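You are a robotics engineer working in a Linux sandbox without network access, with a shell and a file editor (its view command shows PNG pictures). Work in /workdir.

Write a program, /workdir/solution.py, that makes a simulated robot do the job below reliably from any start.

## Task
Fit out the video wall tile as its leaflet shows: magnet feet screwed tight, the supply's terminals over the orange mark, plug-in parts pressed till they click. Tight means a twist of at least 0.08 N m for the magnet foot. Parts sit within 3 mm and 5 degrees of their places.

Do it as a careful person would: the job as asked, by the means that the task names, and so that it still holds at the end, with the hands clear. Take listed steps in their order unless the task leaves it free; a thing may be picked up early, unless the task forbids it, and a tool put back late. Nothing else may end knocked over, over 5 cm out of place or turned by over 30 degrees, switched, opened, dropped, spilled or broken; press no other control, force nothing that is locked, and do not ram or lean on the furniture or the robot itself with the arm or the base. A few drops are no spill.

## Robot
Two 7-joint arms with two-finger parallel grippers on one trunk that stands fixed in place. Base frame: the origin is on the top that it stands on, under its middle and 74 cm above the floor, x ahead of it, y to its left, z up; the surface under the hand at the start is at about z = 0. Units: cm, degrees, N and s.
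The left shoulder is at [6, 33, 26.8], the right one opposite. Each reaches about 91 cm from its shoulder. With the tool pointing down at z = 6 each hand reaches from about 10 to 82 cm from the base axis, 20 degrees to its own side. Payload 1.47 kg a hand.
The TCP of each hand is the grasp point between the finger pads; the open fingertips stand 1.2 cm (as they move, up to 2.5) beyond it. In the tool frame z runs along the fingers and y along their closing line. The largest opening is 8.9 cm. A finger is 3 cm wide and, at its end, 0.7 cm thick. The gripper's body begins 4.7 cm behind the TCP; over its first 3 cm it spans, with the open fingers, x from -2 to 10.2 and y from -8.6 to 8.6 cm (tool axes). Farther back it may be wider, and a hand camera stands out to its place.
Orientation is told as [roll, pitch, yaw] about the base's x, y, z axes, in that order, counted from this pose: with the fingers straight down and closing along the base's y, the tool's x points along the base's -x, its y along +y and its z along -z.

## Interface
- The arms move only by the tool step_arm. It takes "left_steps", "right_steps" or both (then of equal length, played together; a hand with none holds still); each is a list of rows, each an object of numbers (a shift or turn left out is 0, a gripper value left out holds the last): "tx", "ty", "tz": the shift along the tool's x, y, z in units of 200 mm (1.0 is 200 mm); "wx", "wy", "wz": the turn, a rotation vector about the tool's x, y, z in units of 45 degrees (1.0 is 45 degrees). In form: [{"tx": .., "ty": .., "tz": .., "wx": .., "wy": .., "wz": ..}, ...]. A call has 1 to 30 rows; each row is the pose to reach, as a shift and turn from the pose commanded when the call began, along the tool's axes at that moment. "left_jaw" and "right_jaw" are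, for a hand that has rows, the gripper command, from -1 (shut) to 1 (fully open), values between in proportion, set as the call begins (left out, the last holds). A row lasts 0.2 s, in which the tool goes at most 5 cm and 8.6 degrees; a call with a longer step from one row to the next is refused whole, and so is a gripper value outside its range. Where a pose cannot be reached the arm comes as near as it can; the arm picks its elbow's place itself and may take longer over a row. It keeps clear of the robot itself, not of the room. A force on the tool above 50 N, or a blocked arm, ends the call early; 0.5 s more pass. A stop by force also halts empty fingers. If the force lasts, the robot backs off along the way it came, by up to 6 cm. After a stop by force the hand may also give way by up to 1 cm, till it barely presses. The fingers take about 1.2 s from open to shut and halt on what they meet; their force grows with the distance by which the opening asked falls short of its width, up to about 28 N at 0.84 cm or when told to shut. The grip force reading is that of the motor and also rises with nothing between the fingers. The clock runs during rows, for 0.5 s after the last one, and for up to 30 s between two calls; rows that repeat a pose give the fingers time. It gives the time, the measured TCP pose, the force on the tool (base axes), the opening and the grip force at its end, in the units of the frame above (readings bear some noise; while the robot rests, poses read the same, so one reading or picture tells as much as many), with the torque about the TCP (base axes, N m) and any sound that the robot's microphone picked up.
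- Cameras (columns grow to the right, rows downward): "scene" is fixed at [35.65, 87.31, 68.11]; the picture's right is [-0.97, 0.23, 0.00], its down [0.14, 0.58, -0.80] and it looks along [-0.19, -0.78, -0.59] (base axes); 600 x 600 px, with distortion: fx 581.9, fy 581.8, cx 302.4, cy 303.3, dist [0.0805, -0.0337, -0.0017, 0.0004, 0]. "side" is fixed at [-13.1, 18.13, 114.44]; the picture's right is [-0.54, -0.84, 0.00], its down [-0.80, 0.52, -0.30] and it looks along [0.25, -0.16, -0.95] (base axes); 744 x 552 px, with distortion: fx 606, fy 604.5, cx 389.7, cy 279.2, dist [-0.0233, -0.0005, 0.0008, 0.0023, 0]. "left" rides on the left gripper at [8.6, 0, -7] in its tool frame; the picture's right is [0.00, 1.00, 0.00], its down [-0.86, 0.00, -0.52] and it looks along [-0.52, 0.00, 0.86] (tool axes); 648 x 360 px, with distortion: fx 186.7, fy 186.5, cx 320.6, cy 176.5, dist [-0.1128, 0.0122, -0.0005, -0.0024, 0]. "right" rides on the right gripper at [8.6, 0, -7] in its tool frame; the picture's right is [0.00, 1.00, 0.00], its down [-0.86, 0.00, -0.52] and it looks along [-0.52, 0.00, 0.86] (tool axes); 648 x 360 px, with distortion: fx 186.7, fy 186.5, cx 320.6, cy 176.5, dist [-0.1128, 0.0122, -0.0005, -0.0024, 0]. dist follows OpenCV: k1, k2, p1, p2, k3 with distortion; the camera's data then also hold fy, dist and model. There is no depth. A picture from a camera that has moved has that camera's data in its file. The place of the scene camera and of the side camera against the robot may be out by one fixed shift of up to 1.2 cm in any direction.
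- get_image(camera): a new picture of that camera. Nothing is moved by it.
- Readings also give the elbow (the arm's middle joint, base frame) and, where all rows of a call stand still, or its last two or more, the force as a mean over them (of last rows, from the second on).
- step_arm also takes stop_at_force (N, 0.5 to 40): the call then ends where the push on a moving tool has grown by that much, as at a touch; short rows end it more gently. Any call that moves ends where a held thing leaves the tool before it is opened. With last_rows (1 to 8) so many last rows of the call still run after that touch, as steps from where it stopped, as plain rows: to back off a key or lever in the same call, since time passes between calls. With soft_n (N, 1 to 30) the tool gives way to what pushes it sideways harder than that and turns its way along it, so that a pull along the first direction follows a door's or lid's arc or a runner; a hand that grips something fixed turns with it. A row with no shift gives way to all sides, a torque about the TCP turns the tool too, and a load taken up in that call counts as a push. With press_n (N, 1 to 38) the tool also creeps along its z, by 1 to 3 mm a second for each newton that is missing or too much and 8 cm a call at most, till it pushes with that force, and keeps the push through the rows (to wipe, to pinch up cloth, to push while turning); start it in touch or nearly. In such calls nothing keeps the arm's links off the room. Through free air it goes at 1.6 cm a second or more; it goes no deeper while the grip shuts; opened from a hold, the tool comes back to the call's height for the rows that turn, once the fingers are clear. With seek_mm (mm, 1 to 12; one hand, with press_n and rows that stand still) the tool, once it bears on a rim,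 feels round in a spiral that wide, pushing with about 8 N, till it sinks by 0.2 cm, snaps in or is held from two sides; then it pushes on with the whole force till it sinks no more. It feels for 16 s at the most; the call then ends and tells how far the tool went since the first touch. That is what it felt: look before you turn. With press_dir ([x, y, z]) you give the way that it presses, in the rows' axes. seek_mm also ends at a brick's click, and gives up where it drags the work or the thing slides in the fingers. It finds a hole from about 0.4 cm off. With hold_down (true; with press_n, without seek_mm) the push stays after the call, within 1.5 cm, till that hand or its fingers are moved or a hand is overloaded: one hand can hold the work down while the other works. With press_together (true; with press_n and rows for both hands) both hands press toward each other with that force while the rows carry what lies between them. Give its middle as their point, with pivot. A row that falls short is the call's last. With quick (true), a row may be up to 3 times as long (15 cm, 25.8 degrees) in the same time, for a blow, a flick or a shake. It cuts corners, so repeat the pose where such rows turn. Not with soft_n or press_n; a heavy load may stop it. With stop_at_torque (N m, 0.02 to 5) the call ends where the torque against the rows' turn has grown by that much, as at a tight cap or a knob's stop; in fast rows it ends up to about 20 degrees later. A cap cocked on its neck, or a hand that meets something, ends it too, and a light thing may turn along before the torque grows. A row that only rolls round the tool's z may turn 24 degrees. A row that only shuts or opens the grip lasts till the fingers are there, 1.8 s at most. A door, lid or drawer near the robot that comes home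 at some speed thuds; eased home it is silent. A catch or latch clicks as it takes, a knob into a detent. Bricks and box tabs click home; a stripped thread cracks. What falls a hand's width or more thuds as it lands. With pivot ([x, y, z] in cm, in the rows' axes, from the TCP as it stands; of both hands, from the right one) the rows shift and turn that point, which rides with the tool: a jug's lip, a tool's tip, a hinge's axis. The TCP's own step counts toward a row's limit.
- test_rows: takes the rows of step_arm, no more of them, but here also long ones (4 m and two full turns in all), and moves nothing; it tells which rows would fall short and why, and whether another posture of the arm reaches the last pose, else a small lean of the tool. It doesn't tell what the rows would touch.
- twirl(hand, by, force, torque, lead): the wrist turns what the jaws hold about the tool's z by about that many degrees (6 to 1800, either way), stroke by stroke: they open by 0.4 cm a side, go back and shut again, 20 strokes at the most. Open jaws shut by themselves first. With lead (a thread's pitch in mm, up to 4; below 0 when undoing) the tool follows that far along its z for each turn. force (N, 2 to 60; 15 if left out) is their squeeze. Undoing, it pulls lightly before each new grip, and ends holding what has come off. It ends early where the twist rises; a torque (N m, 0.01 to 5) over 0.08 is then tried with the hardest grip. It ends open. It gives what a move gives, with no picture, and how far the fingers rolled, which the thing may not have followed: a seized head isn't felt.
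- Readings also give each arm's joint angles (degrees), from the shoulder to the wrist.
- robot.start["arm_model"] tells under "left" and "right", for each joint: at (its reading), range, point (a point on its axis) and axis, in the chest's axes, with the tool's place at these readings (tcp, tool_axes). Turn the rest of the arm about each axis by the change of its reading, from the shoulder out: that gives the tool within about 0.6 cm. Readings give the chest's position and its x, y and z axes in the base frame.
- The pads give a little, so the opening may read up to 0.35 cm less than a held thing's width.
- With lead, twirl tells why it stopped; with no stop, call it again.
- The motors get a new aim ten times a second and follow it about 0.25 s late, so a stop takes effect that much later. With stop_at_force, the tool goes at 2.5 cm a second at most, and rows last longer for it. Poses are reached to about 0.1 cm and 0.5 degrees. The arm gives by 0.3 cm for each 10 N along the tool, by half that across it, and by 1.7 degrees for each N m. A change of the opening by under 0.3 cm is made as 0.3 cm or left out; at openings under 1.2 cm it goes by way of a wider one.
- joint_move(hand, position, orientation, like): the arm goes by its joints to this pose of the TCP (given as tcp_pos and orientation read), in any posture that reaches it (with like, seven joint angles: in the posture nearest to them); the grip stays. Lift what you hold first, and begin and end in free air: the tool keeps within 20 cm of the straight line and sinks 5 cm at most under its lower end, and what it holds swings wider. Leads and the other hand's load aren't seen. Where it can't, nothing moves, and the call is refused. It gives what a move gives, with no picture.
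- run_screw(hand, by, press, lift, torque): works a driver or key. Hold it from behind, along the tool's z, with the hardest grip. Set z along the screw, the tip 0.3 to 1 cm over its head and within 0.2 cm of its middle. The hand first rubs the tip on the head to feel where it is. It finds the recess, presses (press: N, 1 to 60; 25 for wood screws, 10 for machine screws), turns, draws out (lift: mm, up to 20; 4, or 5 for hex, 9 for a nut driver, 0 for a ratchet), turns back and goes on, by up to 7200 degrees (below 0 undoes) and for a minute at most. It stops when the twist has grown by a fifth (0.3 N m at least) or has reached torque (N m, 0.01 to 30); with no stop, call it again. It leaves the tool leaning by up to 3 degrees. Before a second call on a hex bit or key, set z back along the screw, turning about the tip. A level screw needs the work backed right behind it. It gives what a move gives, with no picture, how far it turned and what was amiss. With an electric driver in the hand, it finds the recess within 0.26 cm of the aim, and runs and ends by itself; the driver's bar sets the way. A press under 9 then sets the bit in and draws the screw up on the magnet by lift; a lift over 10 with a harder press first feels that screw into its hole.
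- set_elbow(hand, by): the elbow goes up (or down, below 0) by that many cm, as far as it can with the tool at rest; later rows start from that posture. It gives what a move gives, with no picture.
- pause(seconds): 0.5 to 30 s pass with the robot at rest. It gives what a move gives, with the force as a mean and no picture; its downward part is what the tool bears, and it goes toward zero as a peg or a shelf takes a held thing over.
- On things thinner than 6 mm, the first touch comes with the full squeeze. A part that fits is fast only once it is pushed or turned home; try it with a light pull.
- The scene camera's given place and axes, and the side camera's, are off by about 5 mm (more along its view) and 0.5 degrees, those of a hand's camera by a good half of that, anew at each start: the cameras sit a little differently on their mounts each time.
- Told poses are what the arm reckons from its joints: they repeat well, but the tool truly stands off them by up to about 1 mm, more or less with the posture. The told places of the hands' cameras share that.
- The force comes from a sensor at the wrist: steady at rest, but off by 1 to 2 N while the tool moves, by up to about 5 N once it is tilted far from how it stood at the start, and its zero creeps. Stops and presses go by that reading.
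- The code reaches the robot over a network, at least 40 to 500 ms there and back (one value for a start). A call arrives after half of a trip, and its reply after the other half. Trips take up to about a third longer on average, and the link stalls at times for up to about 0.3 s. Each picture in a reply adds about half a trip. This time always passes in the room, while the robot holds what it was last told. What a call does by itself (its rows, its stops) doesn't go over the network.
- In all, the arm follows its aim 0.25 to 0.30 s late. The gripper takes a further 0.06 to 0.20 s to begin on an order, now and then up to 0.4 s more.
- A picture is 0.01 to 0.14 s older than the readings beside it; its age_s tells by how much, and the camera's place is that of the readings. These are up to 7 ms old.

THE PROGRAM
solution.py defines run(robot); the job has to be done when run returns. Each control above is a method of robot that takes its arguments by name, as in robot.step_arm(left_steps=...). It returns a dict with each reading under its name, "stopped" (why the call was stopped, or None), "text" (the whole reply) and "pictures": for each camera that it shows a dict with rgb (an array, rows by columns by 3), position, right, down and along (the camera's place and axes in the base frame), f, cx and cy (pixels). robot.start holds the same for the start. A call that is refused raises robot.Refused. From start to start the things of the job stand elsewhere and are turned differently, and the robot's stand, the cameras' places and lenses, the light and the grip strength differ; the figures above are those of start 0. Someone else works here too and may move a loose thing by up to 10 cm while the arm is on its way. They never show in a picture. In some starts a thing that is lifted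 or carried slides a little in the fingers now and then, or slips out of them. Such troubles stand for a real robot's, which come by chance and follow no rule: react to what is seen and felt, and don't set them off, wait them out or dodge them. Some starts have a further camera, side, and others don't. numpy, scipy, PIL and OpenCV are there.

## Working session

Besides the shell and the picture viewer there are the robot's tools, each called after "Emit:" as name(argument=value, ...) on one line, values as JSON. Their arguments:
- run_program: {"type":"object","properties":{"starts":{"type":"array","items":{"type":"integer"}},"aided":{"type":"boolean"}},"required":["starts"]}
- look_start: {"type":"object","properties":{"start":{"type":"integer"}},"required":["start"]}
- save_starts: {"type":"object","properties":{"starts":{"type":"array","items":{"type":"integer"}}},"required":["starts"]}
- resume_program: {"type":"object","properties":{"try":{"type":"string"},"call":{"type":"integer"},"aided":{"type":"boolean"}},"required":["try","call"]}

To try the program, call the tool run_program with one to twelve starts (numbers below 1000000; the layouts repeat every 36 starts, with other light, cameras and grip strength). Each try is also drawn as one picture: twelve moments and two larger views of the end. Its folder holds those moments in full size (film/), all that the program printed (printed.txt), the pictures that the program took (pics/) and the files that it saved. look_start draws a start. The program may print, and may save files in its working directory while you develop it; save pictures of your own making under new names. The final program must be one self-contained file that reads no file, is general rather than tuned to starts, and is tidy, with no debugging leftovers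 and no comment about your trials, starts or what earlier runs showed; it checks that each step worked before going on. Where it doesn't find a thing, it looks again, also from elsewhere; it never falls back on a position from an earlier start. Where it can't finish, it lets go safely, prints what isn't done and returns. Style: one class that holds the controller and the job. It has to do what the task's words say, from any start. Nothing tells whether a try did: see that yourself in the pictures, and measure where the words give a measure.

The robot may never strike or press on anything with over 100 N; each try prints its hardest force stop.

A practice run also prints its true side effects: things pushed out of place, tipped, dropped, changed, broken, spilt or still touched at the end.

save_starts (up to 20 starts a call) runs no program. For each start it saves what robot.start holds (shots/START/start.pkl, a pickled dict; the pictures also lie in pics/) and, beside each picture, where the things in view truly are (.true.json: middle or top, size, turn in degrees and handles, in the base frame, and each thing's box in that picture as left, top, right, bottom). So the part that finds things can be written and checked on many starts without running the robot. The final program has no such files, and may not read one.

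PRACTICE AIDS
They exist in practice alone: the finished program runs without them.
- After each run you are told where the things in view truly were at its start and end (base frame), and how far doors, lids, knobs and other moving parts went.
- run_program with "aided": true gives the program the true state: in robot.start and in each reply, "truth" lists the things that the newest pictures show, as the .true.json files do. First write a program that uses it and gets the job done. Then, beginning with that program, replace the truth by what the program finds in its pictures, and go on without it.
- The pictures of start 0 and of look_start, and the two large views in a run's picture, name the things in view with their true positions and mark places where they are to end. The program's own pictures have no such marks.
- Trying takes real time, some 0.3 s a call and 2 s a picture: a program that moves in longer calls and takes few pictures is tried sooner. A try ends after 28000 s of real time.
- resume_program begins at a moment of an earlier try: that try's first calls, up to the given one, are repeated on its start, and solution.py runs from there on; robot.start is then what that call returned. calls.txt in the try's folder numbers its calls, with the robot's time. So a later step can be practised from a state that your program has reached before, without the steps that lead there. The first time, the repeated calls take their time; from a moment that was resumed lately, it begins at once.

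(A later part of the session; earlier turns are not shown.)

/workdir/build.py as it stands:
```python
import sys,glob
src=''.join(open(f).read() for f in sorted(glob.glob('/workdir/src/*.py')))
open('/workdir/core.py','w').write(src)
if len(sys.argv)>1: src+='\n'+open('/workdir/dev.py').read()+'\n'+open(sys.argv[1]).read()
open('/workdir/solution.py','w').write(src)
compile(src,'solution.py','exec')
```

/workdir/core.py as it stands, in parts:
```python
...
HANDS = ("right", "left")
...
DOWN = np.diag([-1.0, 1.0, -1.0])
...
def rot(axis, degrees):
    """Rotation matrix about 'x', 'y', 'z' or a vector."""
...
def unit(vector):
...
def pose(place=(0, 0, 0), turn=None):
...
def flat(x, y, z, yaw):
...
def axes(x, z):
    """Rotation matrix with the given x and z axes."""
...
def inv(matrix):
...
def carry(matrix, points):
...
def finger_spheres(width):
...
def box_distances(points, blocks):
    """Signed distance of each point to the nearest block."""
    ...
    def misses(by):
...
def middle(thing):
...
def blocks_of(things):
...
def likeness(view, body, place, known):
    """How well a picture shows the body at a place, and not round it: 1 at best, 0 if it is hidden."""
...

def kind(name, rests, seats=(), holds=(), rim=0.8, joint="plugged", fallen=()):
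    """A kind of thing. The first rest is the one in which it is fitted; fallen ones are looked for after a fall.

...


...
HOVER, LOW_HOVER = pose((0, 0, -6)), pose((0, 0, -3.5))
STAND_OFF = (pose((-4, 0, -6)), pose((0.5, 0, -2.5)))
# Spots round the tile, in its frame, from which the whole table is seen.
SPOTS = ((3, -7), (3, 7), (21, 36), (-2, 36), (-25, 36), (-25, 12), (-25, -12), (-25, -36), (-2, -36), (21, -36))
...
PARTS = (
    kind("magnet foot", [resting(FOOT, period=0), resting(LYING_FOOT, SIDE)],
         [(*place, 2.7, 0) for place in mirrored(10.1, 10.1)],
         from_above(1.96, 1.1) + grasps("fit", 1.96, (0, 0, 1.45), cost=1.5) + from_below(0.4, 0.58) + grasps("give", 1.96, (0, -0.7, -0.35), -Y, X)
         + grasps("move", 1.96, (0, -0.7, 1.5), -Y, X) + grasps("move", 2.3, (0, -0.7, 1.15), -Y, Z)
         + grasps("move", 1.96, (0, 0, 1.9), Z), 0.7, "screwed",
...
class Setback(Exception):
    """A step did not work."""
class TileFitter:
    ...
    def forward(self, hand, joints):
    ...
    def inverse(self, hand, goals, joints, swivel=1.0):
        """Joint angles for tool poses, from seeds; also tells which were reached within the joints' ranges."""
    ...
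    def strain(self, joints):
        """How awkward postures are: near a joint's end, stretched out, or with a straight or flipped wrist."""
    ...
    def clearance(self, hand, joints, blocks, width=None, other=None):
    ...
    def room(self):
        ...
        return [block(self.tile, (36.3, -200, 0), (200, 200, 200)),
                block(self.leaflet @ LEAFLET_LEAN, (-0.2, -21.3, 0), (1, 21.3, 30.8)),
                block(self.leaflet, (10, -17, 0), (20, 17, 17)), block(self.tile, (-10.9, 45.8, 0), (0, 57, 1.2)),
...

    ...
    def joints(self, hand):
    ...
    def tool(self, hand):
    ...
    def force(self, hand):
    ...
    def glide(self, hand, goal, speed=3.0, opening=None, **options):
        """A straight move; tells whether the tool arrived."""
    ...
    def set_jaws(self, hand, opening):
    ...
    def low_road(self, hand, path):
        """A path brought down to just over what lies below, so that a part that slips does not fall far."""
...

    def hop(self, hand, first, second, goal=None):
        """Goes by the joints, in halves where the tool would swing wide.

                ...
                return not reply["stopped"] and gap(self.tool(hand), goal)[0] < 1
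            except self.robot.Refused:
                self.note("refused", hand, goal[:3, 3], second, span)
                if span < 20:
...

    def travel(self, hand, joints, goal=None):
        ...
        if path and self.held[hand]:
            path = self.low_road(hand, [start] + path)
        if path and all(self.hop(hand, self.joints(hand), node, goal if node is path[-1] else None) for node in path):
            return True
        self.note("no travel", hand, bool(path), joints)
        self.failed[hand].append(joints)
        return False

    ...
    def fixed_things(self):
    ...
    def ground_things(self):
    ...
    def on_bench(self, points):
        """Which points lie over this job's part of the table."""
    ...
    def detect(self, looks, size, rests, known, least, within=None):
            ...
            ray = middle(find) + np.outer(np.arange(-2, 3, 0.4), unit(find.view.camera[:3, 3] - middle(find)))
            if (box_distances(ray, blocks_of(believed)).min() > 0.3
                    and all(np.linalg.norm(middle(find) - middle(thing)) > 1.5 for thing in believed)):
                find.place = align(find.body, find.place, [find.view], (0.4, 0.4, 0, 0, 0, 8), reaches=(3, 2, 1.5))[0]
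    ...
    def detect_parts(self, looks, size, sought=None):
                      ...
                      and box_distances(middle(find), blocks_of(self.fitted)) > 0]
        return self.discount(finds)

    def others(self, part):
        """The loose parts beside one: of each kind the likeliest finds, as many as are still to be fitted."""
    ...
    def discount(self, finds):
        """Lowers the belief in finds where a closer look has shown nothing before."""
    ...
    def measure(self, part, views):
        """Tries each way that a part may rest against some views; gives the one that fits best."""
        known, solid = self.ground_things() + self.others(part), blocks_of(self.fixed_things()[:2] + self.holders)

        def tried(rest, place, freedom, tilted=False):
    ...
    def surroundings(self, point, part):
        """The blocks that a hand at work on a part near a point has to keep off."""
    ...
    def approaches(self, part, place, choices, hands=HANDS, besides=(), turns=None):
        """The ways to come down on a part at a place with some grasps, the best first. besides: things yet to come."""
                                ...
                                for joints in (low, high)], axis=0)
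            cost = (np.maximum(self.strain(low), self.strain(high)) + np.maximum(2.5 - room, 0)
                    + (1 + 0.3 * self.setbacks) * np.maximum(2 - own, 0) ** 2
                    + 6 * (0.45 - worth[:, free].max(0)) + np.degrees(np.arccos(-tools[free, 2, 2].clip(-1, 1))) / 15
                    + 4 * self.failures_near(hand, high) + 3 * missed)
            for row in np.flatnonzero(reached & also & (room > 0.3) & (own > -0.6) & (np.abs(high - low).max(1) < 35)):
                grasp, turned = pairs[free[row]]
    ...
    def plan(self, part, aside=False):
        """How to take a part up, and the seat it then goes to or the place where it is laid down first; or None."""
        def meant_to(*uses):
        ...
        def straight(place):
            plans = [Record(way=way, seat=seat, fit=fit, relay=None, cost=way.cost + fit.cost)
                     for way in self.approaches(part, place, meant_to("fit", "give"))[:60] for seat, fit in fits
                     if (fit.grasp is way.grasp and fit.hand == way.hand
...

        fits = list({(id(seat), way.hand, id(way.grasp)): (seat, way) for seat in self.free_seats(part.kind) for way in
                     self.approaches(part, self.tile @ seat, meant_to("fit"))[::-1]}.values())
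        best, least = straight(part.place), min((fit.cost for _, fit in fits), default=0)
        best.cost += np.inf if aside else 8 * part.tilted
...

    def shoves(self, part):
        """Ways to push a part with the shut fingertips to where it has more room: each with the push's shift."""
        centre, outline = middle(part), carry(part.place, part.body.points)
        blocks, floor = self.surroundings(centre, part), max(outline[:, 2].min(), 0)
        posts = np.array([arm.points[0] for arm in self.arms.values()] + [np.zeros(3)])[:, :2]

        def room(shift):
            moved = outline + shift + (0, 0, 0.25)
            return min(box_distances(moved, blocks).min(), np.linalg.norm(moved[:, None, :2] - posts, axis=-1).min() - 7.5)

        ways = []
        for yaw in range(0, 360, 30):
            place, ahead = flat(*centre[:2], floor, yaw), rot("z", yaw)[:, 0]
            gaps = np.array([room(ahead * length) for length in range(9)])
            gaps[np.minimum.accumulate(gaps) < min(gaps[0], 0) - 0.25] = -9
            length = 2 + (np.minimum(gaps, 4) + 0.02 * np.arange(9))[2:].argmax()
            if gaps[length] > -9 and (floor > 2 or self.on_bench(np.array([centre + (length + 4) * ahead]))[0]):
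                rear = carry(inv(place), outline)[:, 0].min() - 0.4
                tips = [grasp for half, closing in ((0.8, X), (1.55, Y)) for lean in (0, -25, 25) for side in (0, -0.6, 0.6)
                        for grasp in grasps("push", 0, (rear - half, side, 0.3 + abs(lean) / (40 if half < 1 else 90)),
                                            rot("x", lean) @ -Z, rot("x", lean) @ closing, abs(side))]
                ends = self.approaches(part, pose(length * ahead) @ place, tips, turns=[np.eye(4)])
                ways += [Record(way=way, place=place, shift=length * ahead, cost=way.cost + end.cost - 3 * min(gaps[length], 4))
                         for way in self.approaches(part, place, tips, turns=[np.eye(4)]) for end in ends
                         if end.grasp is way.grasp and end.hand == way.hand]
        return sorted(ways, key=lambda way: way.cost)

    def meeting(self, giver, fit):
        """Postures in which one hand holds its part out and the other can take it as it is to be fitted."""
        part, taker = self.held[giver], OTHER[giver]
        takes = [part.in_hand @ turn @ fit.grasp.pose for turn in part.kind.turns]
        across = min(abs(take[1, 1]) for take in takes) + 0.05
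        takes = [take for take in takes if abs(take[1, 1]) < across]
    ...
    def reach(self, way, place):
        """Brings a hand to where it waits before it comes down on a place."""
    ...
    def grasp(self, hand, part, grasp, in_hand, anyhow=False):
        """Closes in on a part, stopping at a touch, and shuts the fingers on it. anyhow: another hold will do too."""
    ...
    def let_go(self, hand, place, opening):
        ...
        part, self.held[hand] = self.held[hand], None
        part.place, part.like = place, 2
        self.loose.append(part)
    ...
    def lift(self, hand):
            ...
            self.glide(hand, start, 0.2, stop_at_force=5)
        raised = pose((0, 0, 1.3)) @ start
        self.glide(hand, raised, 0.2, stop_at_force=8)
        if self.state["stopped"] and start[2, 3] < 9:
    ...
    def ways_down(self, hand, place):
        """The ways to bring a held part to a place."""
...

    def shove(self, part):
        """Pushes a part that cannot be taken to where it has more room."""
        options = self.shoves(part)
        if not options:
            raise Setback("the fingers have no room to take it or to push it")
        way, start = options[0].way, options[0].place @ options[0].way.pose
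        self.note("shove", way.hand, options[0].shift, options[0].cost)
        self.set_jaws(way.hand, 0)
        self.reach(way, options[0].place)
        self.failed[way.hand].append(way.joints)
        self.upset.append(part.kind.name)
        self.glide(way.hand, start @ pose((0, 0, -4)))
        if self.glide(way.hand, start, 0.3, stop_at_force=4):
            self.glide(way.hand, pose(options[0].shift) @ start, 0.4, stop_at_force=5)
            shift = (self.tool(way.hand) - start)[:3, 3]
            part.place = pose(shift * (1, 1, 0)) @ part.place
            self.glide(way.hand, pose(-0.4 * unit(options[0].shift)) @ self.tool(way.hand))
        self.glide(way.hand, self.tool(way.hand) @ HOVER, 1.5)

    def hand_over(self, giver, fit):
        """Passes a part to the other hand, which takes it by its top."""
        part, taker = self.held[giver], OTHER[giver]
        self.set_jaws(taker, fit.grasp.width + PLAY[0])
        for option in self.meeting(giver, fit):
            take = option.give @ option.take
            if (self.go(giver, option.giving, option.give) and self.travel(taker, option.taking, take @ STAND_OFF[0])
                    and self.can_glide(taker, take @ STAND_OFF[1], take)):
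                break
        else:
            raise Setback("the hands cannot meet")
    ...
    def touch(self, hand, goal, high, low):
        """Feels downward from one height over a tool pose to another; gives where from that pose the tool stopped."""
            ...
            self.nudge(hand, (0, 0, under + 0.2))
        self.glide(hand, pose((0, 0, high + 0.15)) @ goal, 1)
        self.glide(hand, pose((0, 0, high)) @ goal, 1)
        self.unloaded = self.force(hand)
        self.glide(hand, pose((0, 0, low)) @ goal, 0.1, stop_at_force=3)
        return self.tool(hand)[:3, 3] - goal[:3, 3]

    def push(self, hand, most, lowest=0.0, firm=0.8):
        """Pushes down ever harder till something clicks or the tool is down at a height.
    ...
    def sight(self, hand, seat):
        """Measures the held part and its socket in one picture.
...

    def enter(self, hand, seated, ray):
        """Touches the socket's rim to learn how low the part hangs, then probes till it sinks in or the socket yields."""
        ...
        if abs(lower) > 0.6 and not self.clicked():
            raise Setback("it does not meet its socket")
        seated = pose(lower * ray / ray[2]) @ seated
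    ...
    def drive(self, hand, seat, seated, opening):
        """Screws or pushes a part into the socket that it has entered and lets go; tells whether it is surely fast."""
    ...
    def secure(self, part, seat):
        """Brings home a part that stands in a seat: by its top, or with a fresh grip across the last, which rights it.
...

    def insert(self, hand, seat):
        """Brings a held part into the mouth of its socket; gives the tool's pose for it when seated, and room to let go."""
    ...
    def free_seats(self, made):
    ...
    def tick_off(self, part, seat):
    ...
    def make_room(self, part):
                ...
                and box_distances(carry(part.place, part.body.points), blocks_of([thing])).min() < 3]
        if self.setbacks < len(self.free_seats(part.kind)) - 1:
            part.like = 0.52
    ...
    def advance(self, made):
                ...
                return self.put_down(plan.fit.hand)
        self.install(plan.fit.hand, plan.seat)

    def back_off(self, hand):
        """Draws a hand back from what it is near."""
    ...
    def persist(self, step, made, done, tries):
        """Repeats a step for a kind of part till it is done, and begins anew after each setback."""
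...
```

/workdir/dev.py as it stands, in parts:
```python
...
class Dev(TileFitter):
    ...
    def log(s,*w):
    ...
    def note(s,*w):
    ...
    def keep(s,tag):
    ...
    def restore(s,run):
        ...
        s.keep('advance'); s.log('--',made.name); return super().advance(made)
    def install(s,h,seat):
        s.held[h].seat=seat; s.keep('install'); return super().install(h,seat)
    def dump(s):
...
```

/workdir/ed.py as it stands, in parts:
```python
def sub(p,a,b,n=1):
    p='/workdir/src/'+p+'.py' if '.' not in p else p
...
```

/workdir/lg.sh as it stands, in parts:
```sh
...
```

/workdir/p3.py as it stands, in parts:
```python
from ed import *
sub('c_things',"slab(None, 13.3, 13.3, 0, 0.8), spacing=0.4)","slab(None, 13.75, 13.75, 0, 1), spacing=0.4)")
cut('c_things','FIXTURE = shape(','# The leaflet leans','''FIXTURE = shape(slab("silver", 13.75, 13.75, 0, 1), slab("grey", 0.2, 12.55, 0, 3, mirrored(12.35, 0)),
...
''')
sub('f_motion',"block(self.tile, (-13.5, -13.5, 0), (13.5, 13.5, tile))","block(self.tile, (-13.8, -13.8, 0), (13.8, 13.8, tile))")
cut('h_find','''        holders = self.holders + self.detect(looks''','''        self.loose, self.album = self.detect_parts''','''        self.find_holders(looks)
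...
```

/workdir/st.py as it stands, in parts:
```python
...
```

```bash
cd /workdir; cp -r src src_bak6; cat > e5.py <<'E'
from ed import *
# leaning foot
sub('f_motion','''    def hop(self, hand, first, second, goal=None):''','''    def lean(self, hand, tool, joints, last):
        """A foot is carried aslant, so that it topples if it slips and does not come down on its stud.

        Gives the pose and the posture for that in place of some others, with room to spare and near a last posture.
        """
        part = self.held[hand]
        place = tool @ part.in_hand
        if part.kind.joint != "screwed" or place[2, 2] < 0.96:
            return tool, joints
        turns = [Rotation.from_rotvec(np.cross(place[:3, 2], rot("z", yaw) @ rot("y", 18) @ Z)).as_matrix()
                 for yaw in range(0, 360, 45)]
        tools = np.array([tool] + [pose(place[:3, 3], turn @ place[:3, :3]) @ inv(part.in_hand) for turn in turns])
        options, reached = self.inverse(hand, tools, [joints] * len(tools))
        room = np.minimum(self.clearance(hand, options, self.surroundings(place[:3, 3], part)), 2.5)
        cost = np.abs(options - last).max(1) / 15 - room + self.strain(options) + 6 * (np.arange(len(tools)) == 0)
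        best = np.where(reached & (room >= min(room[0], 0.5)), cost, np.inf).argmin()
        return (tools[best], options[best]) if best else (tool, joints)

    def hop(self, hand, first, second, goal=None):''')
sub('f_motion','''            path = self.low_road(hand, [start] + path)
''','''            path = self.low_road(hand, [start] + path)
            for index, node in enumerate(path[:-1]):
                last = path[index - 1] if index else self.joints(hand)
                path[index] = self.lean(hand, self.forward(hand, node)[0], node, last)[1]
''')
sub('j_hand','''        raised = pose((0, 0, 1.3)) @ start
''','''        if part.kind.joint == "screwed" and (start @ part.in_hand)[2, 3] < 2:
            leaning = self.lean(hand, pose((0, 0, 0.2)) @ start, self.joints(hand), self.joints(hand))[0]
            start = leaning if self.glide(hand, leaning, 0.2, stop_at_force=8) else self.tool(hand)
        raised = pose((0, 0, 1.3)) @ start
''')
sub('f_motion','''except self.robot.Refused:
                self.note("refused", hand, goal[:3, 3], second, span)''','''except self.robot.Refused:
                self.note("refused", hand, goal[:3, 3], first, span, repr(__import__("sys").exc_info()[1])[:150])''')
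sub('f_motion','(-0.2, -21.3, 0), (1, 21.3, 30.8)','(-0.2, -21.2, 0), (0.6, 21.2, 30.8)')
sub('i_plan','(room > 0.3) & (own > -0.6)','(room > -0.2) & (own > -0.6)')
sub('i_plan','''np.maximum(2.5 - room, 0)
''','''np.maximum(2.5 - room, 0) + 6 * (room < 0.3)
''')
# seats
sub('j_hand','part.place, part.like = place, 2','part.place, part.like, part.traced = place, 2, True')
sub('h_find','''        return self.discount(finds)

''','''            for find in self.in_seats(sought):
                find.like = max(likeness(view, find.body, find.place, known) for view, _ in looks)
                finds += [find] if find.like > 0.45 else []
        return self.discount(finds)

    def in_seats(self, made):
        """Parts of a kind as they would stand loose in the mouths of its free sockets."""
        return [Record(kind=made, rest=made.rests[0], body=made.body, like=1.9, traced=True, seat=seat,
                       place=pose((0, 0, 0.6 * made.rim)) @ self.tile @ seat) for seat in self.free_seats(made)]

''')
sub('h_find','''            if (box_distances(ray, blocks_of(believed)).min() > 0.3
''','''            if (box_distances(ray, blocks_of(believed)).min() > 0.3 and box_distances(middle(find), self.room()) > 0.2
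''')
sub('k_fit','''    def enter(self, hand, seated, ray):''','''    def enter(self, hand, seat, seated, ray):''')
sub('k_fit','''            raise Setback("it does not meet its socket")''','''            if lower > 0 and len(self.free_seats(made)) > 1:
                self.loose += [thing for thing in self.in_seats(made) if thing.seat is seat]
            raise Setback("it does not meet its socket")''')
cut('k_fit','    def insert(self, hand, seat):',None,'''    def insert(self, hand):
        """Brings a held part into the mouth of a socket.

        Gives the seat, the tool's pose with the part on it, and an opening that there is room for.
        """
        made, sense = self.held[hand].kind, np.sign(self.arms[hand].axes[6, 2])
        there = blocks_of(thing for thing in self.loose if thing.like > 0.6)
        options = [(way.cost + (made.joint == "screwed") * max(sense * way.joints[6], 0) / 80
                    + 20 * (box_distances(carry(self.tile @ seat, made.body.middle), there) < 0.3), seat, way)
                   for seat in self.free_seats(made) for way in self.ways_down(hand, self.tile @ seat)]
        if not options:
            raise Setback("it cannot be fitted as it is held")
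        _, seat, way = min(options, key=lambda option: option[0])
        self.reach(way, self.tile @ seat)
        self.failed[hand].append(way.joints)
        self.glide(hand, pose((0, 0, 3.5)) @ self.tile @ seat @ way.pose)
        self.sounds = ""
        seated = self.enter(hand, seat, *self.sight(hand, seat))
        self.failed[hand].pop()
        return seat, seated, way.opening

    def install(self, hand):
        """Sets a held part into a seat and makes sure that it is fast there. A foot is tried several times."""
        part = self.held[hand]
        for again in (part.kind.joint == "screwed",) * 3 + (False,):
            try:
                seat, seated, opening = self.insert(hand)
                break
            except Setback as setback:
                if not (again and self.held[hand]):
                    raise
                self.log(f"{part.kind.name}: {setback}")
                self.back_off(hand)
        if not self.drive(hand, seat, seated, opening):
            self.secure(part, seat)
        self.tick_off(part, seat)
''')
sub('l_job','self.install(plan.fit.hand, plan.seat)','self.install(plan.fit.hand)')
sub('i_plan','Record(way=way, seat=seat, fit=fit, relay=None, cost=way.cost + fit.cost)','Record(way=way, fit=fit, relay=None, cost=way.cost + fit.cost)')
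sub('i_plan','[:60] for seat, fit in fits','[:60] for fit in fits')
sub('i_plan','id(way.grasp)): (seat, way) for seat','id(way.grasp)): way for seat')
sub('i_plan','fit.cost for _, fit in fits','fit.cost for fit in fits')
sub('i_plan','Record(way=way, seat=seat, fit=fit,','Record(way=way, fit=fit,')
sub('i_plan','How to take a part up, and the seat it then goes to or the place where it is laid down first; or None.','How to take a part up, and how it is then fitted or where it is laid down first; or None.')
sub('/workdir/dev.py','''    def install(s,h,seat):
        s.held[h].seat=seat; s.keep('install'); return super().install(h,seat)''','''    def install(s,h):
        s.keep('install'); return super().install(h)''')
# shoves
cut('i_plan','    def shoves(self, part):','    def meeting(','''    def shoves(self, part):
        """Ways to move a part with the shut fingertips to where it has more room: from behind, or dragged by its top."""
        centre, outline = middle(part), carry(part.place, part.body.points)
        floor, top = max(outline[:, 2].min(), 0), outline[:, 2].max()
        blocks = [(to_box, half) for to_box, half in self.surroundings(centre, part)
                  if inv(to_box)[2, 3] + np.abs(to_box[:3, 2]) @ half > floor + 0.3]
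        posts = np.array([arm.points[0] for arm in self.arms.values()] + [np.zeros(3)])[:, :2]
        column = centre + np.outer(np.arange(2, 14, 2), Z)

        def room(shift):
            """The gap round the part, and how open it lies to a hand from above."""
            around = box_distances(outline + shift, blocks).min()
            return around, min(around, box_distances(column + shift, blocks).min() - 3,
                               np.linalg.norm((outline + shift)[:, None, :2] - posts, axis=-1).min() - 7.5, 4)

        ways = []
        for yaw in range(0, 360, 30):
            place, ahead = flat(*centre[:2], floor, yaw), rot("z", yaw)[:, 0]
            around, gains = np.array([room(ahead * length) for length in range(9)]).T
            gains = gains - gains[0] - 0.04 * np.arange(9) - np.maximum(min(around[0], 0) - np.minimum.accumulate(around), 0) * 4
            length = 1 + gains[1:].argmax()
            if gains[length] > -0.5 and (floor > 2 or self.on_bench(np.array([centre + (length + 4) * ahead]))[0]):
                own = carry(inv(place), outline)
                crest = own[own[:, 2] > top - floor - 0.1].mean(0)
                tips = [tip for turn in PRODS for tip in prods(turn, own[:, 0].min(), crest)]
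                ends = self.approaches(part, pose(length * ahead) @ place, tips, turns=[np.eye(4)])
                ways += [Record(way=way, place=place, shift=length * ahead, cost=way.cost + end.cost - 4 * gains[length])
                         for way in self.approaches(part, place, tips, turns=[np.eye(4)]) for end in ends
                         if end.grasp is way.grasp and end.hand == way.hand]
        return sorted(ways, key=lambda way: way.cost)

''')
sub('c_things','''def kind(name, rests''','''def prods(turn, rear, crest):
    """Poses of the shut hand, turned a given way, to move a part along x: behind its rear, and on its crest."""
    balls = finger_spheres(0)
    centres = balls[:, :3] @ turn.T
    under = centres[:, 2] - balls[:, 3]
    under, lowest = under - under.min(), under.min()
    front = (centres[:, 0] + balls[:, 3])[under < crest[2] - 0.3].max()
    tip = np.r_[centres[under < 0.2, :2].mean(0), lowest]
    places = [("push", abs(side), (rear - 0.4 - front, side - tip[1], 0.3 - lowest)) for side in (0, -0.7, 0.7)]
    places += [("drag", 3 + abs(side), crest - tip + (0, side, 0)) for side in (0, -0.4, 0.4)]
    return [Record(use=use, width=0, cost=cost, pose=pose(place, turn)) for use, cost, place in places]


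def kind(name, rests''')
sub('c_things','''# Spots round the tile''','''# How the shut hand may be turned to push or drag a part.
PRODS = [lean @ rot("z", yaw) @ DOWN for yaw in range(0, 360, 90)
         for lean in [np.eye(3)] + [rot(axis, angle) for axis in "xy" for angle in (-45, -22, 22, 45)]]
# Spots round the tile''')
cut('j_hand','    def shove(self, part):','    def hand_over(','''    def shove(self, part):
        """Pushes or drags a part that cannot be taken to where it has more room."""
        options = self.shoves(part)
        if not options:
            raise Setback("the fingers have no room to take it or to push it")
        way, shift = options[0].way, options[0].shift
        hand, start = way.hand, options[0].place @ way.pose
        self.note("shove", hand, way.grasp.use, shift, options[0].cost, start[:3, 2])
        self.set_jaws(hand, 0)
        self.reach(way, options[0].place)
        self.failed[hand].append(way.joints)
        self.misses.append(start)
        self.upset.append(part.kind.name)
        self.glide(hand, start @ pose((0, 0, -3)))
        if way.grasp.use == "drag":
            there = abs(self.touch(hand, start, 0.6, -0.5)[2]) < 0.4
            self.sounds = ""
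            self.push(hand, 4, start[2, 3] - 0.4)
        else:
            there = self.glide(hand, start, 0.3, stop_at_force=4)
        if there:
            start = self.tool(hand)
            self.glide(hand, pose(shift) @ start, 0.3, stop_at_force=8)
            part.place = pose((self.tool(hand) - start)[:3, 3] * (1, 1, 0)) @ part.place
            self.glide(hand, pose((0, 0, 0.4) - 0.3 * unit(shift)) @ self.tool(hand))
        self.note("shoved", there, (self.tool(hand) - start)[:3, 3])
        self.glide(hand, self.tool(hand) @ HOVER, 1.5)

''')
E
python3 e5.py; export OMP_NUM_THREADS=1 OPENBLAS_NUM_THREADS=1; cat > t58.py <<'E'
from st import *
for run,s,t in eval(sys.argv[1]):
  k=state(run,s,t); p=k.loose[0]; k.setbacks=1; k.failed={h:[] for h in HANDS}; k.misses=[]; print(s,p.kind.name,middle(p),carry(inv(k.tile),middle(p)))
  t=time.time(); P=k.plan(p); print(P and (round(P.cost,1),P.way.grasp.width,P.relay is not None),round(time.time()-t,1)); t=time.time(); O=k.shoves(p); print(len(O),round(time.time()-t,1))
  for o in O[:3]: print('  ',o.way.grasp.use,o.way.hand,o.shift,round(o.cost,1),(o.place@o.way.pose)[:3,2])
E
python3 t58.py "[('045',119,1560),('045',119,789),('045',125,2238)]"
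```

```text
119 magnet foot [58.17  0.89  0.98] [21.44 20.    0.98]
(np.float64(15.5), 2.3, True) 0.7
0 2.6
119 magnet foot [61.72  0.85  0.98] [24.99 19.97  0.98]
None 0.5
62 1.6
   drag left [0. 7. 0.] -10.8 [-0.   -0.71 -0.71]
   drag left [0. 7. 0.] -10.3 [-0.   -0.71 -0.71]
   drag left [0. 7. 0.] -9.7 [-0.   -0.71 -0.71]
125 locating pin [46.45  8.47  3.18] [10.    7.32  3.18]
None 0.2
257 1.5
   drag right [-4.33  2.5   0.  ] 4.7 [ 0.  0. -1.]
   drag right [-4.33  2.5   0.  ] 4.7 [ 0.  0. -1.]
   drag right [-4.33  2.5   0.  ] 4.7 [ 0.  0. -1.]
```

```bash
cd /workdir; cat job2.py; grep -n "" /dev/null; awk '$2>=2222 && $2<=2228' runs/045_start125/calls.txt | tr '\n' ';'; ./lg.sh 045 125 2213 2240 | cut -c1-80; awk '$2>=770 && $2<=780' runs/045_start119/calls.txt | tr '\n' ';'; ./lg.sh 045 119 765 790 | cut -c1-80
```

```text
def run(robot):
    s=Dev(robot); s.restore('035_start46'); h='right'; s.held={a:None for a in HANDS}
    def tr(tag):
        p=s.snap(h,tag); T=min((t for t in s.pics[-1]['truth'] if t['name']=='magnet foot'),key=lambda t:np.linalg.norm(np.array(t['centre'])-s.tool(h)[:3,3]))
        print(tag,s.state['time'],s.tool(h)[:3,3],s.joints(h).round(),s.force(h),s.width(h),T['centre'],T['tilt'],s.state['stopped'],s.state.get('fingers rolled'))
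    tr('before')
    for by in(1500,):
        s.call('twirl',hand=h,by=by,force=15,torque=.12,lead=.7); tr('tw'); print(s.state['text'][-330:] if 0 else s.state.get('strokes'))
    s.dump()
1238 2223.9 s joint_move;1239 2226.0 s joint_move;[2213] LOST in joint_move [array([22.99, -62.51, 38.79]), array([47.01, 6.28, 8.
[2213] locating pin: it slipped out of the fingers
[2216] -- locating pin
[2230] traced [46.3 8.6 3. 1.74] [38.9 3.6 6. 1.34]
[2230] locating pin: it had to be searched for
[2230] -- locating pin
[2237] measured 1 [46.45 8.47 3.18] [1.78 1.58 1.1] 90.0
[2237] locating pin: the fingers have no room to take it or to push it
[2237] -- locating pin
350 778.8 s joint_move;[788] measured 1 [63.5 1.76 0.98] [1.63 1.47 1.46] 90.0
[788] shove right [-1.73 -1. 0.] 7.24
```

```bash
cd /workdir; cat > job2.py <<'E'
CASES=[('045_start125',2230,8),('045_start119',775,0),('045_start119',1557,0)]
def run(robot):
    s=Dev(robot); name,t,i=min(CASES,key=lambda c:abs(c[1]-s.state['time'])); s.restore(name); made=PARTS[i]; n=len(s.fitted)
    s.failed={h:[] for h in HANDS}; s.misses=[]; s.slipped_at=None
    try:
        s.persist(s.advance,made,lambda _:len(s.fitted)>n,9)
    except Exception:
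        import traceback; s.log(traceback.format_exc()); print('EXC')
    s.dump()
E
python3 build.py job2.py; awk '$2>=2228 && $2<=2232' runs/045_start125/calls.txt | tr '\n' ';'; awk '$2>=745 && $2<=780' runs/045_start119/calls.txt | tail -4| tr '\n' ';'; awk '$2>=1552 && $2<=1562' runs/045_start119/calls.txt | tr '\n' ';'; python3 - <<'E'
import pickle
for r,a,b in(('045_start119',740,800),('045_start119',1540,1570)): print([round(t) for t,_,_ in pickle.load(open(f'/workdir/runs/{r}/states.pkl','rb')) if a<t<b])
E
```

```text
1240 2228.6 s step_arm;1241 2229.8 s pause;1242 2229.9 s get_image;1243 2231.8 s joint_move;347 745.4 s joint_move;348 746.6 s pause;349 746.7 s get_image;350 778.8 s joint_move;644 1553.6 s joint_move;645 1555.3 s joint_move;646 1556.5 s pause;647 1556.6 s get_image;648 1560.5 s joint_move;[747]
[1542, 1556]
```

```bash
cd /workdir; sed -i "s/119',775/119',747/" job2.py; python3 build.py job2.py
```

```text
(no output)
```

Emit:
resume_program(try="runs/045_start125", call=1242, aided=true)

```text
start 125: the program ran to its end; ended at 2373 s after 121 calls; force stops 0; side effects: none; picture: runs/048_start125/film.png
truly, at the start (base frame, cm): power supply middle [20.5, -24.1, 1.5], turned -88.0 degrees; hub cover middle [33.6, -22.3, 1.5], turned -95.0 degrees; magnet foot middle [31.4, 41.7, 1.2], turned -92.0 degrees; magnet foot middle [23.4, 18.4, 1.2], turned -19.0 degrees; magnet foot middle [32.2, 17.2, 1.0], turned 170.0 degrees; magnet foot middle [19.1, 20.5, 1.2], turned 178.0 degrees; locating pin middle [19.7, 12.7, 0.7], turned 92.0 degrees; locating pin middle [54.8, 35.8, 0.7], turned 75.0 degrees; side lock middle [43.3, 18.2, 0.8], turned -87.0 degrees; side lock middle [40.0, 40.3, 0.8],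 turned 143.0 degrees; power inlet middle [41.1, -17.7, 1.4], turned -123.0 degrees; power outlet middle [48.8, -25.3, 1.4], turned -141.0 degrees; carrying handle middle [10.8, 11.7, 0.7], turned -156.0 degrees; hub board middle [56.7, -36.3, 0.9], turned -17.0 degrees; receiving card middle [61.3, -45.2, 0.8], turned -22.0 degrees; video wall tile middle [36.5, 1.0, 2.2], turned -90.0 degrees
truly, at the end (base frame, cm): power supply middle [31.2, 1.1, 3.9], turned -90.0 degrees; hub cover middle [37.9, 1.0, 3.9], turned -90.0 degrees; magnet foot middle [46.6, 11.1, 3.9], turned 104.0 degrees; magnet foot middle [46.5, -9.1, 3.9], turned 16.0 degrees; magnet foot middle [26.4, 11.1, 3.9], turned 155.0 degrees; magnet foot middle [26.3, -9.1, 3.9], turned -94.0 degrees; locating pin middle [46.6, 8.5, 3.1], turned 51.0 degrees; locating pin middle [47.0, 6.2, 4.1], turned -9.0 degrees; side lock middle [36.4, -9.2, 3.7], turned -90.0 degrees; side lock middle [36.5, 11.2, 3.7], turned 90.0 degrees; power inlet middle [26.3, 5.6, 4.0], turned -168.0 degrees; power outlet middle [26.2, -3.6, 4.0], turned -51.0 degrees; carrying handle middle [10.8, 11.7, 0.7], turned -156.0 degrees; hub board middle [37.9, 1.0, 3.4], turned 90.0 degrees; receiving card middle [37.8, 1.0, 4.1], turned 90.0 degrees; video wall tile middle [36.5, 1.0, 2.2], turned -90.0 degrees
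```

Emit:
resume_program(try="runs/045_start119", call=349, aided=true)

```text
start 119: the program ran to its end; ended at 1083 s after 123 calls; force stops 0; side effects: none; picture: runs/049_start119/film.png
truly, at the start (base frame, cm): power supply middle [24.7, -38.8, 1.5], turned -14.0 degrees; hub cover middle [43.3, -42.1, 1.5], turned -81.0 degrees; magnet foot middle [33.9, 22.5, 1.2], turned 129.0 degrees; magnet foot middle [15.7, 18.2, 1.2], turned -80.0 degrees; magnet foot middle [56.6, 9.9, 1.2], turned -77.0 degrees; magnet foot middle [17.4, -18.9, 1.2], turned -20.0 degrees; locating pin middle [16.6, -25.7, 0.7], turned -99.0 degrees; locating pin middle [32.6, -1.5, 0.7], turned 32.0 degrees; side lock middle [42.3, 22.7, 0.8], turned 144.0 degrees; side lock middle [10.6, -11.1, 0.8], turned 101.0 degrees; power inlet middle [12.7, -43.7, 1.4], turned -166.0 degrees; power outlet middle [41.0, -53.5, 1.4], turned -112.0 degrees; carrying handle middle [53.8, 19.0, 0.7], turned 115.0 degrees; hub board middle [29.5, -65.1, 0.9], turned -158.0 degrees; receiving card middle [52.3, -59.4, 0.8], turned 102.0 degrees; tile leaflet middle [62.6, -21.2, 13.3], turned -89.0 degrees
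truly, at the end (base frame, cm): power supply middle [24.7, -38.8, 1.5], turned -14.0 degrees; hub cover middle [43.3, -42.1, 1.5], turned -81.0 degrees; magnet foot middle [26.4, -29.1, 4.3], turned -146.0 degrees; magnet foot middle [46.6, -29.0, 3.9], turned 0.0 degrees; magnet foot middle [63.4, 1.8, 1.0], turned -116.0 degrees; magnet foot middle [46.6, -8.8, 3.9], turned 125.0 degrees; locating pin middle [16.6, -25.7, 0.7], turned -99.0 degrees; locating pin middle [32.6, -1.5, 0.7], turned 32.0 degrees; side lock middle [42.3, 22.7, 0.8], turned 144.0 degrees; side lock middle [10.6, -11.1, 0.8], turned 101.0 degrees; power inlet middle [12.7, -43.7, 1.4], turned -166.0 degrees; power outlet middle [41.0, -53.5, 1.4], turned -112.0 degrees; carrying handle middle [53.8, 19.0, 0.7], turned 115.0 degrees; hub board middle [29.5, -65.1, 0.9], turned -158.0 degrees; receiving card middle [52.3, -59.4, 0.8], turned 102.0 degrees; video wall tile middle [36.5, -18.9, 2.2], turned -90.0 degrees
```

```bash
cd /workdir; ls runs | tail -2; for d in $(ls runs | tail -2); do echo == $d; ./lg.sh ${d%_start*} ${d#*_start} | grep -v "\] -- " | cut -c1-130 | head -40; done
```

```text
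048_start125
049_start119
== 048_start125
[2230] restored 2229.8 advance
[2237] measured 1 [46.48 8.47 3.14] [1.78 1.56 1.03] 90.0
[2237] locating pin: the fingers had no room to take it
[2252] measured 1 [54.77 35.72 0.62] [1.67 1.51 1.38] 90.0
[2258] take left give 0.54 2.04 [0.18 0.98] 0.91 0.0
[2288] TRUE left [0.09 0.02 -0.06] tilt 60 59.9
[2290] TRUE left [0.1 0.01 -0.06] tilt 60 59.9
[2290] meet [0.24 4.11] 0.81 [0.05 -0.17 -0.16] 3.68 [28.39 -15.07 10.24]
[2317] TRUE right [-0.07 0.05 0.04] tilt 1 0.32
[2317] in hand [-0.11 0.01] -1.97 0.54 0.56
[2322] rim 0.12
[2332] probe [0. 0.] [-0.03 -0.] 0.05 0.19
[2340] push [-1.4 2.9 21.9] -0.02 [-0.05 0.14] 9
[2341] at [-0.06 0.1 -0.18]
[2353] top right 0.52
[2371] push [-3.1 3.1 46.4] 0.7 [-0.03 0.15] 21
[2373] locating pin fitted
== 049_start119
[747] restored 746.6 advance
[759] measured 1 [63.48 1.75 0.98] [1.69 1.53 1.44] 90.0
[759] foot: the fingers had no room to take it
[770] measured 1 [54.03 -1.43 0.81] [1.18 1.12 1.03] 90.0
[776] measured 1 [54. -1.37 0.95] [1.1 1.1 1.] 90.0
[776] foot: the fingers had no room to take it
[776] foot: no camera gets a view of it
[808] measured 0 [17.47 -18.97 1.15] [1.72 1.42 1.06] 0.0
[817] take left fit 1.96 3.46 [0.06 0.] 0.64 0.0
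[836] TRUE left [-0.09 -0.01 -0.04] tilt 0 0.1
[836] in hand [-0.08 0.01] 1.64 0.48 0.52
[840] rim 1.4
[840] foot: it does not meet its socket
[855] TRUE left [-0.06 0.02 -0.59] tilt 0 0.22
[855] in hand [0.08 -0.02] 15.32 0.14 0.25
[855] foot: it has turned in the fingers
[866] TRUE left [-0.02 0.03 -0.67] tilt 16 0.18
[866] in hand [-0.17 -0.] -16.61 0.22 0.58
[866] foot: it has turned in the fingers
[880] TRUE left [0.33 -0.03 -0.28] tilt 1 0.14
[880] in hand [0. 0.01] -0.82 0.64 0.7
[886] rim -0.28
[891] probe [0. 0.] [0.04 0.01] 0.01 0.01
[896] probe [-0.08 0.] [-0.19 0.04] 0.28 0.28
[896] at [0. 0. 0.42]
[907] top left 0.55
[1080] turned 2134.0 tight 
[1080] at [-0.26 0.13 0.02]
[1083] foot fitted
```

```bash
cd /workdir; cat > e5.py <<'E'
from ed import *
sub('l_job','''        if self.setbacks < len(self.free_seats(part.kind)) - 1:''','''        if self.setbacks < len(self.free_seats(part.kind)) - 1 and self.on_bench(middle(part)[None])[0]:''')
sub('h_find','''blocks_of(self.fixed_things()[:2] + self.holders)''','''blocks_of(self.fixed_things()[:2] + self.holders)
        solid += self.room()''')
sub('k_fit','''        self.glide(hand, pose((0, 0, high + 0.15)) @ goal, 1)
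        self.glide(hand, pose((0, 0, high)) @ goal, 1)
        self.unloaded = self.force(hand)
        self.glide(hand, pose((0, 0, low)) @ goal, 0.1, stop_at_force=3)
''','''        self.glide(hand, pose((0, 0, high + 0.15)) @ goal, 1, **({"stop_at_force": 8} if under < -1 else {}))
        if not self.state["stopped"]:
            self.glide(hand, pose((0, 0, high)) @ goal, 1)
            self.unloaded = self.force(hand)
            self.glide(hand, pose((0, 0, low)) @ goal, 0.1, stop_at_force=3)
''')
E
python3 e5.py; python3 build.py job2.py; export OMP_NUM_THREADS=1 OPENBLAS_NUM_THREADS=1; cat > t59.py <<'E'
from t47 import *
import vt
def sights(run,s):
    def ld(r):
        f=open(f'/workdir/runs/{r}/pics.pkl','rb'); L=[]
        while f.peek(1):
            p=pickle.load(f)
            if p['tag']=='sight': L.append(dict(p,rgb=cv2.imdecode(p['rgb'],1)))
        return L
    vt.load=ld; return views(run,s)
for run,s in eval(sys.argv[1]):
    k,V=sights(run,s); out=[]
    for v in V:
        n,ih=v.p['held'][v.hand]; m=K[n]
        if len(m.seats)<2: continue
        k.tile,k.leaflet,k.fitted,k.holders=v.p['tile'],v.p['leaflet'],v.fitted,v.holders; P=v.tool@ih
        seat=min(m.seats,key=lambda q:np.linalg.norm((k.tile@q-P)[:3,3])); v.screens+=[(t.body,t.place) for t in k.fitted]+[(m.body,P)]
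        place=pose((0,0,.6*m.rim))@k.tile@seat
        occ=any(t['name']==n and np.linalg.norm(carry(place,m.body.middle)-t['centre'])<.8 for t in v.truth or [])
        out.append(f"{n[-3:]}{'*' if occ else ''} {likeness(v,m.body,place,k.ground_things()):.2f}")
    print(s,*out)
E
python3 t59.py "[('045',119),('045',121),('049',119),('045',124),('045',128)]"
```

```text
119 oot 0.35 oot* 0.31 oot* 0.46 oot* 0.28 oot* 0.37 oot 0.08
121 oot 0.42 oot 0.39 oot* 0.38 oot* 0.31 oot* 0.22 oot* 0.27 oot 0.22 oot 0.34 ock 0.00 ock 0.07 pin 0.30 pin 0.30
119 oot* 0.30 oot 0.51 oot 0.44 oot 0.28
124 oot 0.32 oot 0.33 oot 0.43 oot 0.30 ock 0.00 ock 0.00 pin 0.28 pin 0.28
128 oot 0.26 oot 0.18 oot 0.26 oot 0.25 ock 0.00 ock 0.00 ock 0.00 pin 0.26 pin 0.32
```

Emit:
resume_program(try="runs/045_start125", call=1242, aided=true)

```text
start 125: the program ran to its end; ended at 2395 s after 134 calls; force stops 0; side effects: none; picture: runs/050_start125/film.png
truly, at the start (base frame, cm): power supply middle [20.5, -24.1, 1.5], turned -88.0 degrees; hub cover middle [33.6, -22.3, 1.5], turned -95.0 degrees; magnet foot middle [31.4, 41.7, 1.2], turned -92.0 degrees; magnet foot middle [23.4, 18.4, 1.2], turned -19.0 degrees; magnet foot middle [32.2, 17.2, 1.0], turned 170.0 degrees; magnet foot middle [19.1, 20.5, 1.2], turned 178.0 degrees; locating pin middle [19.7, 12.7, 0.7], turned 92.0 degrees; locating pin middle [54.8, 35.8, 0.7], turned 75.0 degrees; side lock middle [43.3, 18.2, 0.8], turned -87.0 degrees; side lock middle [40.0, 40.3, 0.8], turned 143.0 degrees; power inlet middle [41.1, -17.7, 1.4], turned -123.0 degrees; power outlet middle [48.8, -25.3, 1.4], turned -141.0 degrees; carrying handle middle [10.8, 11.7, 0.7], turned -156.0 degrees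; hub board middle [56.7, -36.3, 0.9], turned -17.0 degrees; receiving card middle [61.3, -45.2, 0.8], turned -22.0 degrees; video wall tile middle [36.5, 1.0, 2.2], turned -90.0 degrees
truly, at the end (base frame, cm): power supply middle [31.2, 1.1, 3.9], turned -90.0 degrees; hub cover middle [37.9, 1.0, 3.9], turned -90.0 degrees; magnet foot middle [46.6, 11.1, 3.9], turned 104.0 degrees; magnet foot middle [46.6, -9.1, 3.9], turned 17.0 degrees; magnet foot middle [26.4, 11.1, 3.9], turned 155.0 degrees; magnet foot middle [26.4, -9.1, 3.9], turned -94.0 degrees; locating pin middle [46.7, 8.5, 3.1], turned 53.0 degrees; locating pin middle [47.0, 6.2, 4.1], turned 10.0 degrees; side lock middle [36.5, -9.2, 3.7], turned -90.0 degrees; side lock middle [36.5, 11.2, 3.7], turned 90.0 degrees; power inlet middle [26.3, 5.6, 4.0], turned -168.0 degrees; power outlet middle [26.3, -3.6, 4.0], turned -51.0 degrees; carrying handle middle [10.8, 11.7, 0.7], turned -156.0 degrees; video wall tile middle [36.5, 1.0, 2.2], turned -90.0 degrees; tile leaflet middle [62.4, 1.0, 13.3], turned -90.0 degrees; lock holder middle [43.5, 28.0, 0.7], turned -90.0 degrees
```

```bash
cd /workdir; for d in $(ls runs | tail -1); do echo == $d; ./lg.sh ${d%_start*} ${d#*_start} | grep -v "\] -- " | cut -c1-130 | head -40; done
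```

```text
== 050_start125
[2230] restored 2229.8 advance
[2238] measured 1 [46.47 8.49 3.12] [1.76 1.52 1.1] 90.0
[2238] shove left drag [-4.33 2.5 0.] 4.52 [0. 0. -1.]
[2264] shoved True [-4.1 2.3 0.26]
[2266] locating pin: the fingers had no room to take it
[2275] measured 1 [54.78 35.75 0.62] [1.66 1.54 1.44] 90.0
[2281] take left give 0.54 2.04 [0.12 0.04] 0.92 0.0
[2311] TRUE left [0.07 0.04 0.02] tilt 60 59.9
[2314] TRUE left [0.07 0.04 0.02] tilt 60 59.9
[2314] meet [0.13 0.6] 0.78 [-0.02 -0.11 -0.07] 3.67 [28.37 -15.06 10.27]
[2338] TRUE right [-0.06 0.04 0.13] tilt 0 0.0
[2338] in hand [-0.05 0.] -3.31 0.52 0.61
[2344] rim 0.1
[2353] probe [0. 0.] [0.03 -0.] 0.03 0.14
[2361] push [-2. 1.3 21.6] -0.11 [-0.02 0.12] 9
[2362] at [-0.03 0.11 -0.26]
[2374] top right 0.51
[2393] push [-3.2 2.7 46.5] 0.68 [-0.04 0.11] 22
[2395] locating pin fitted
```

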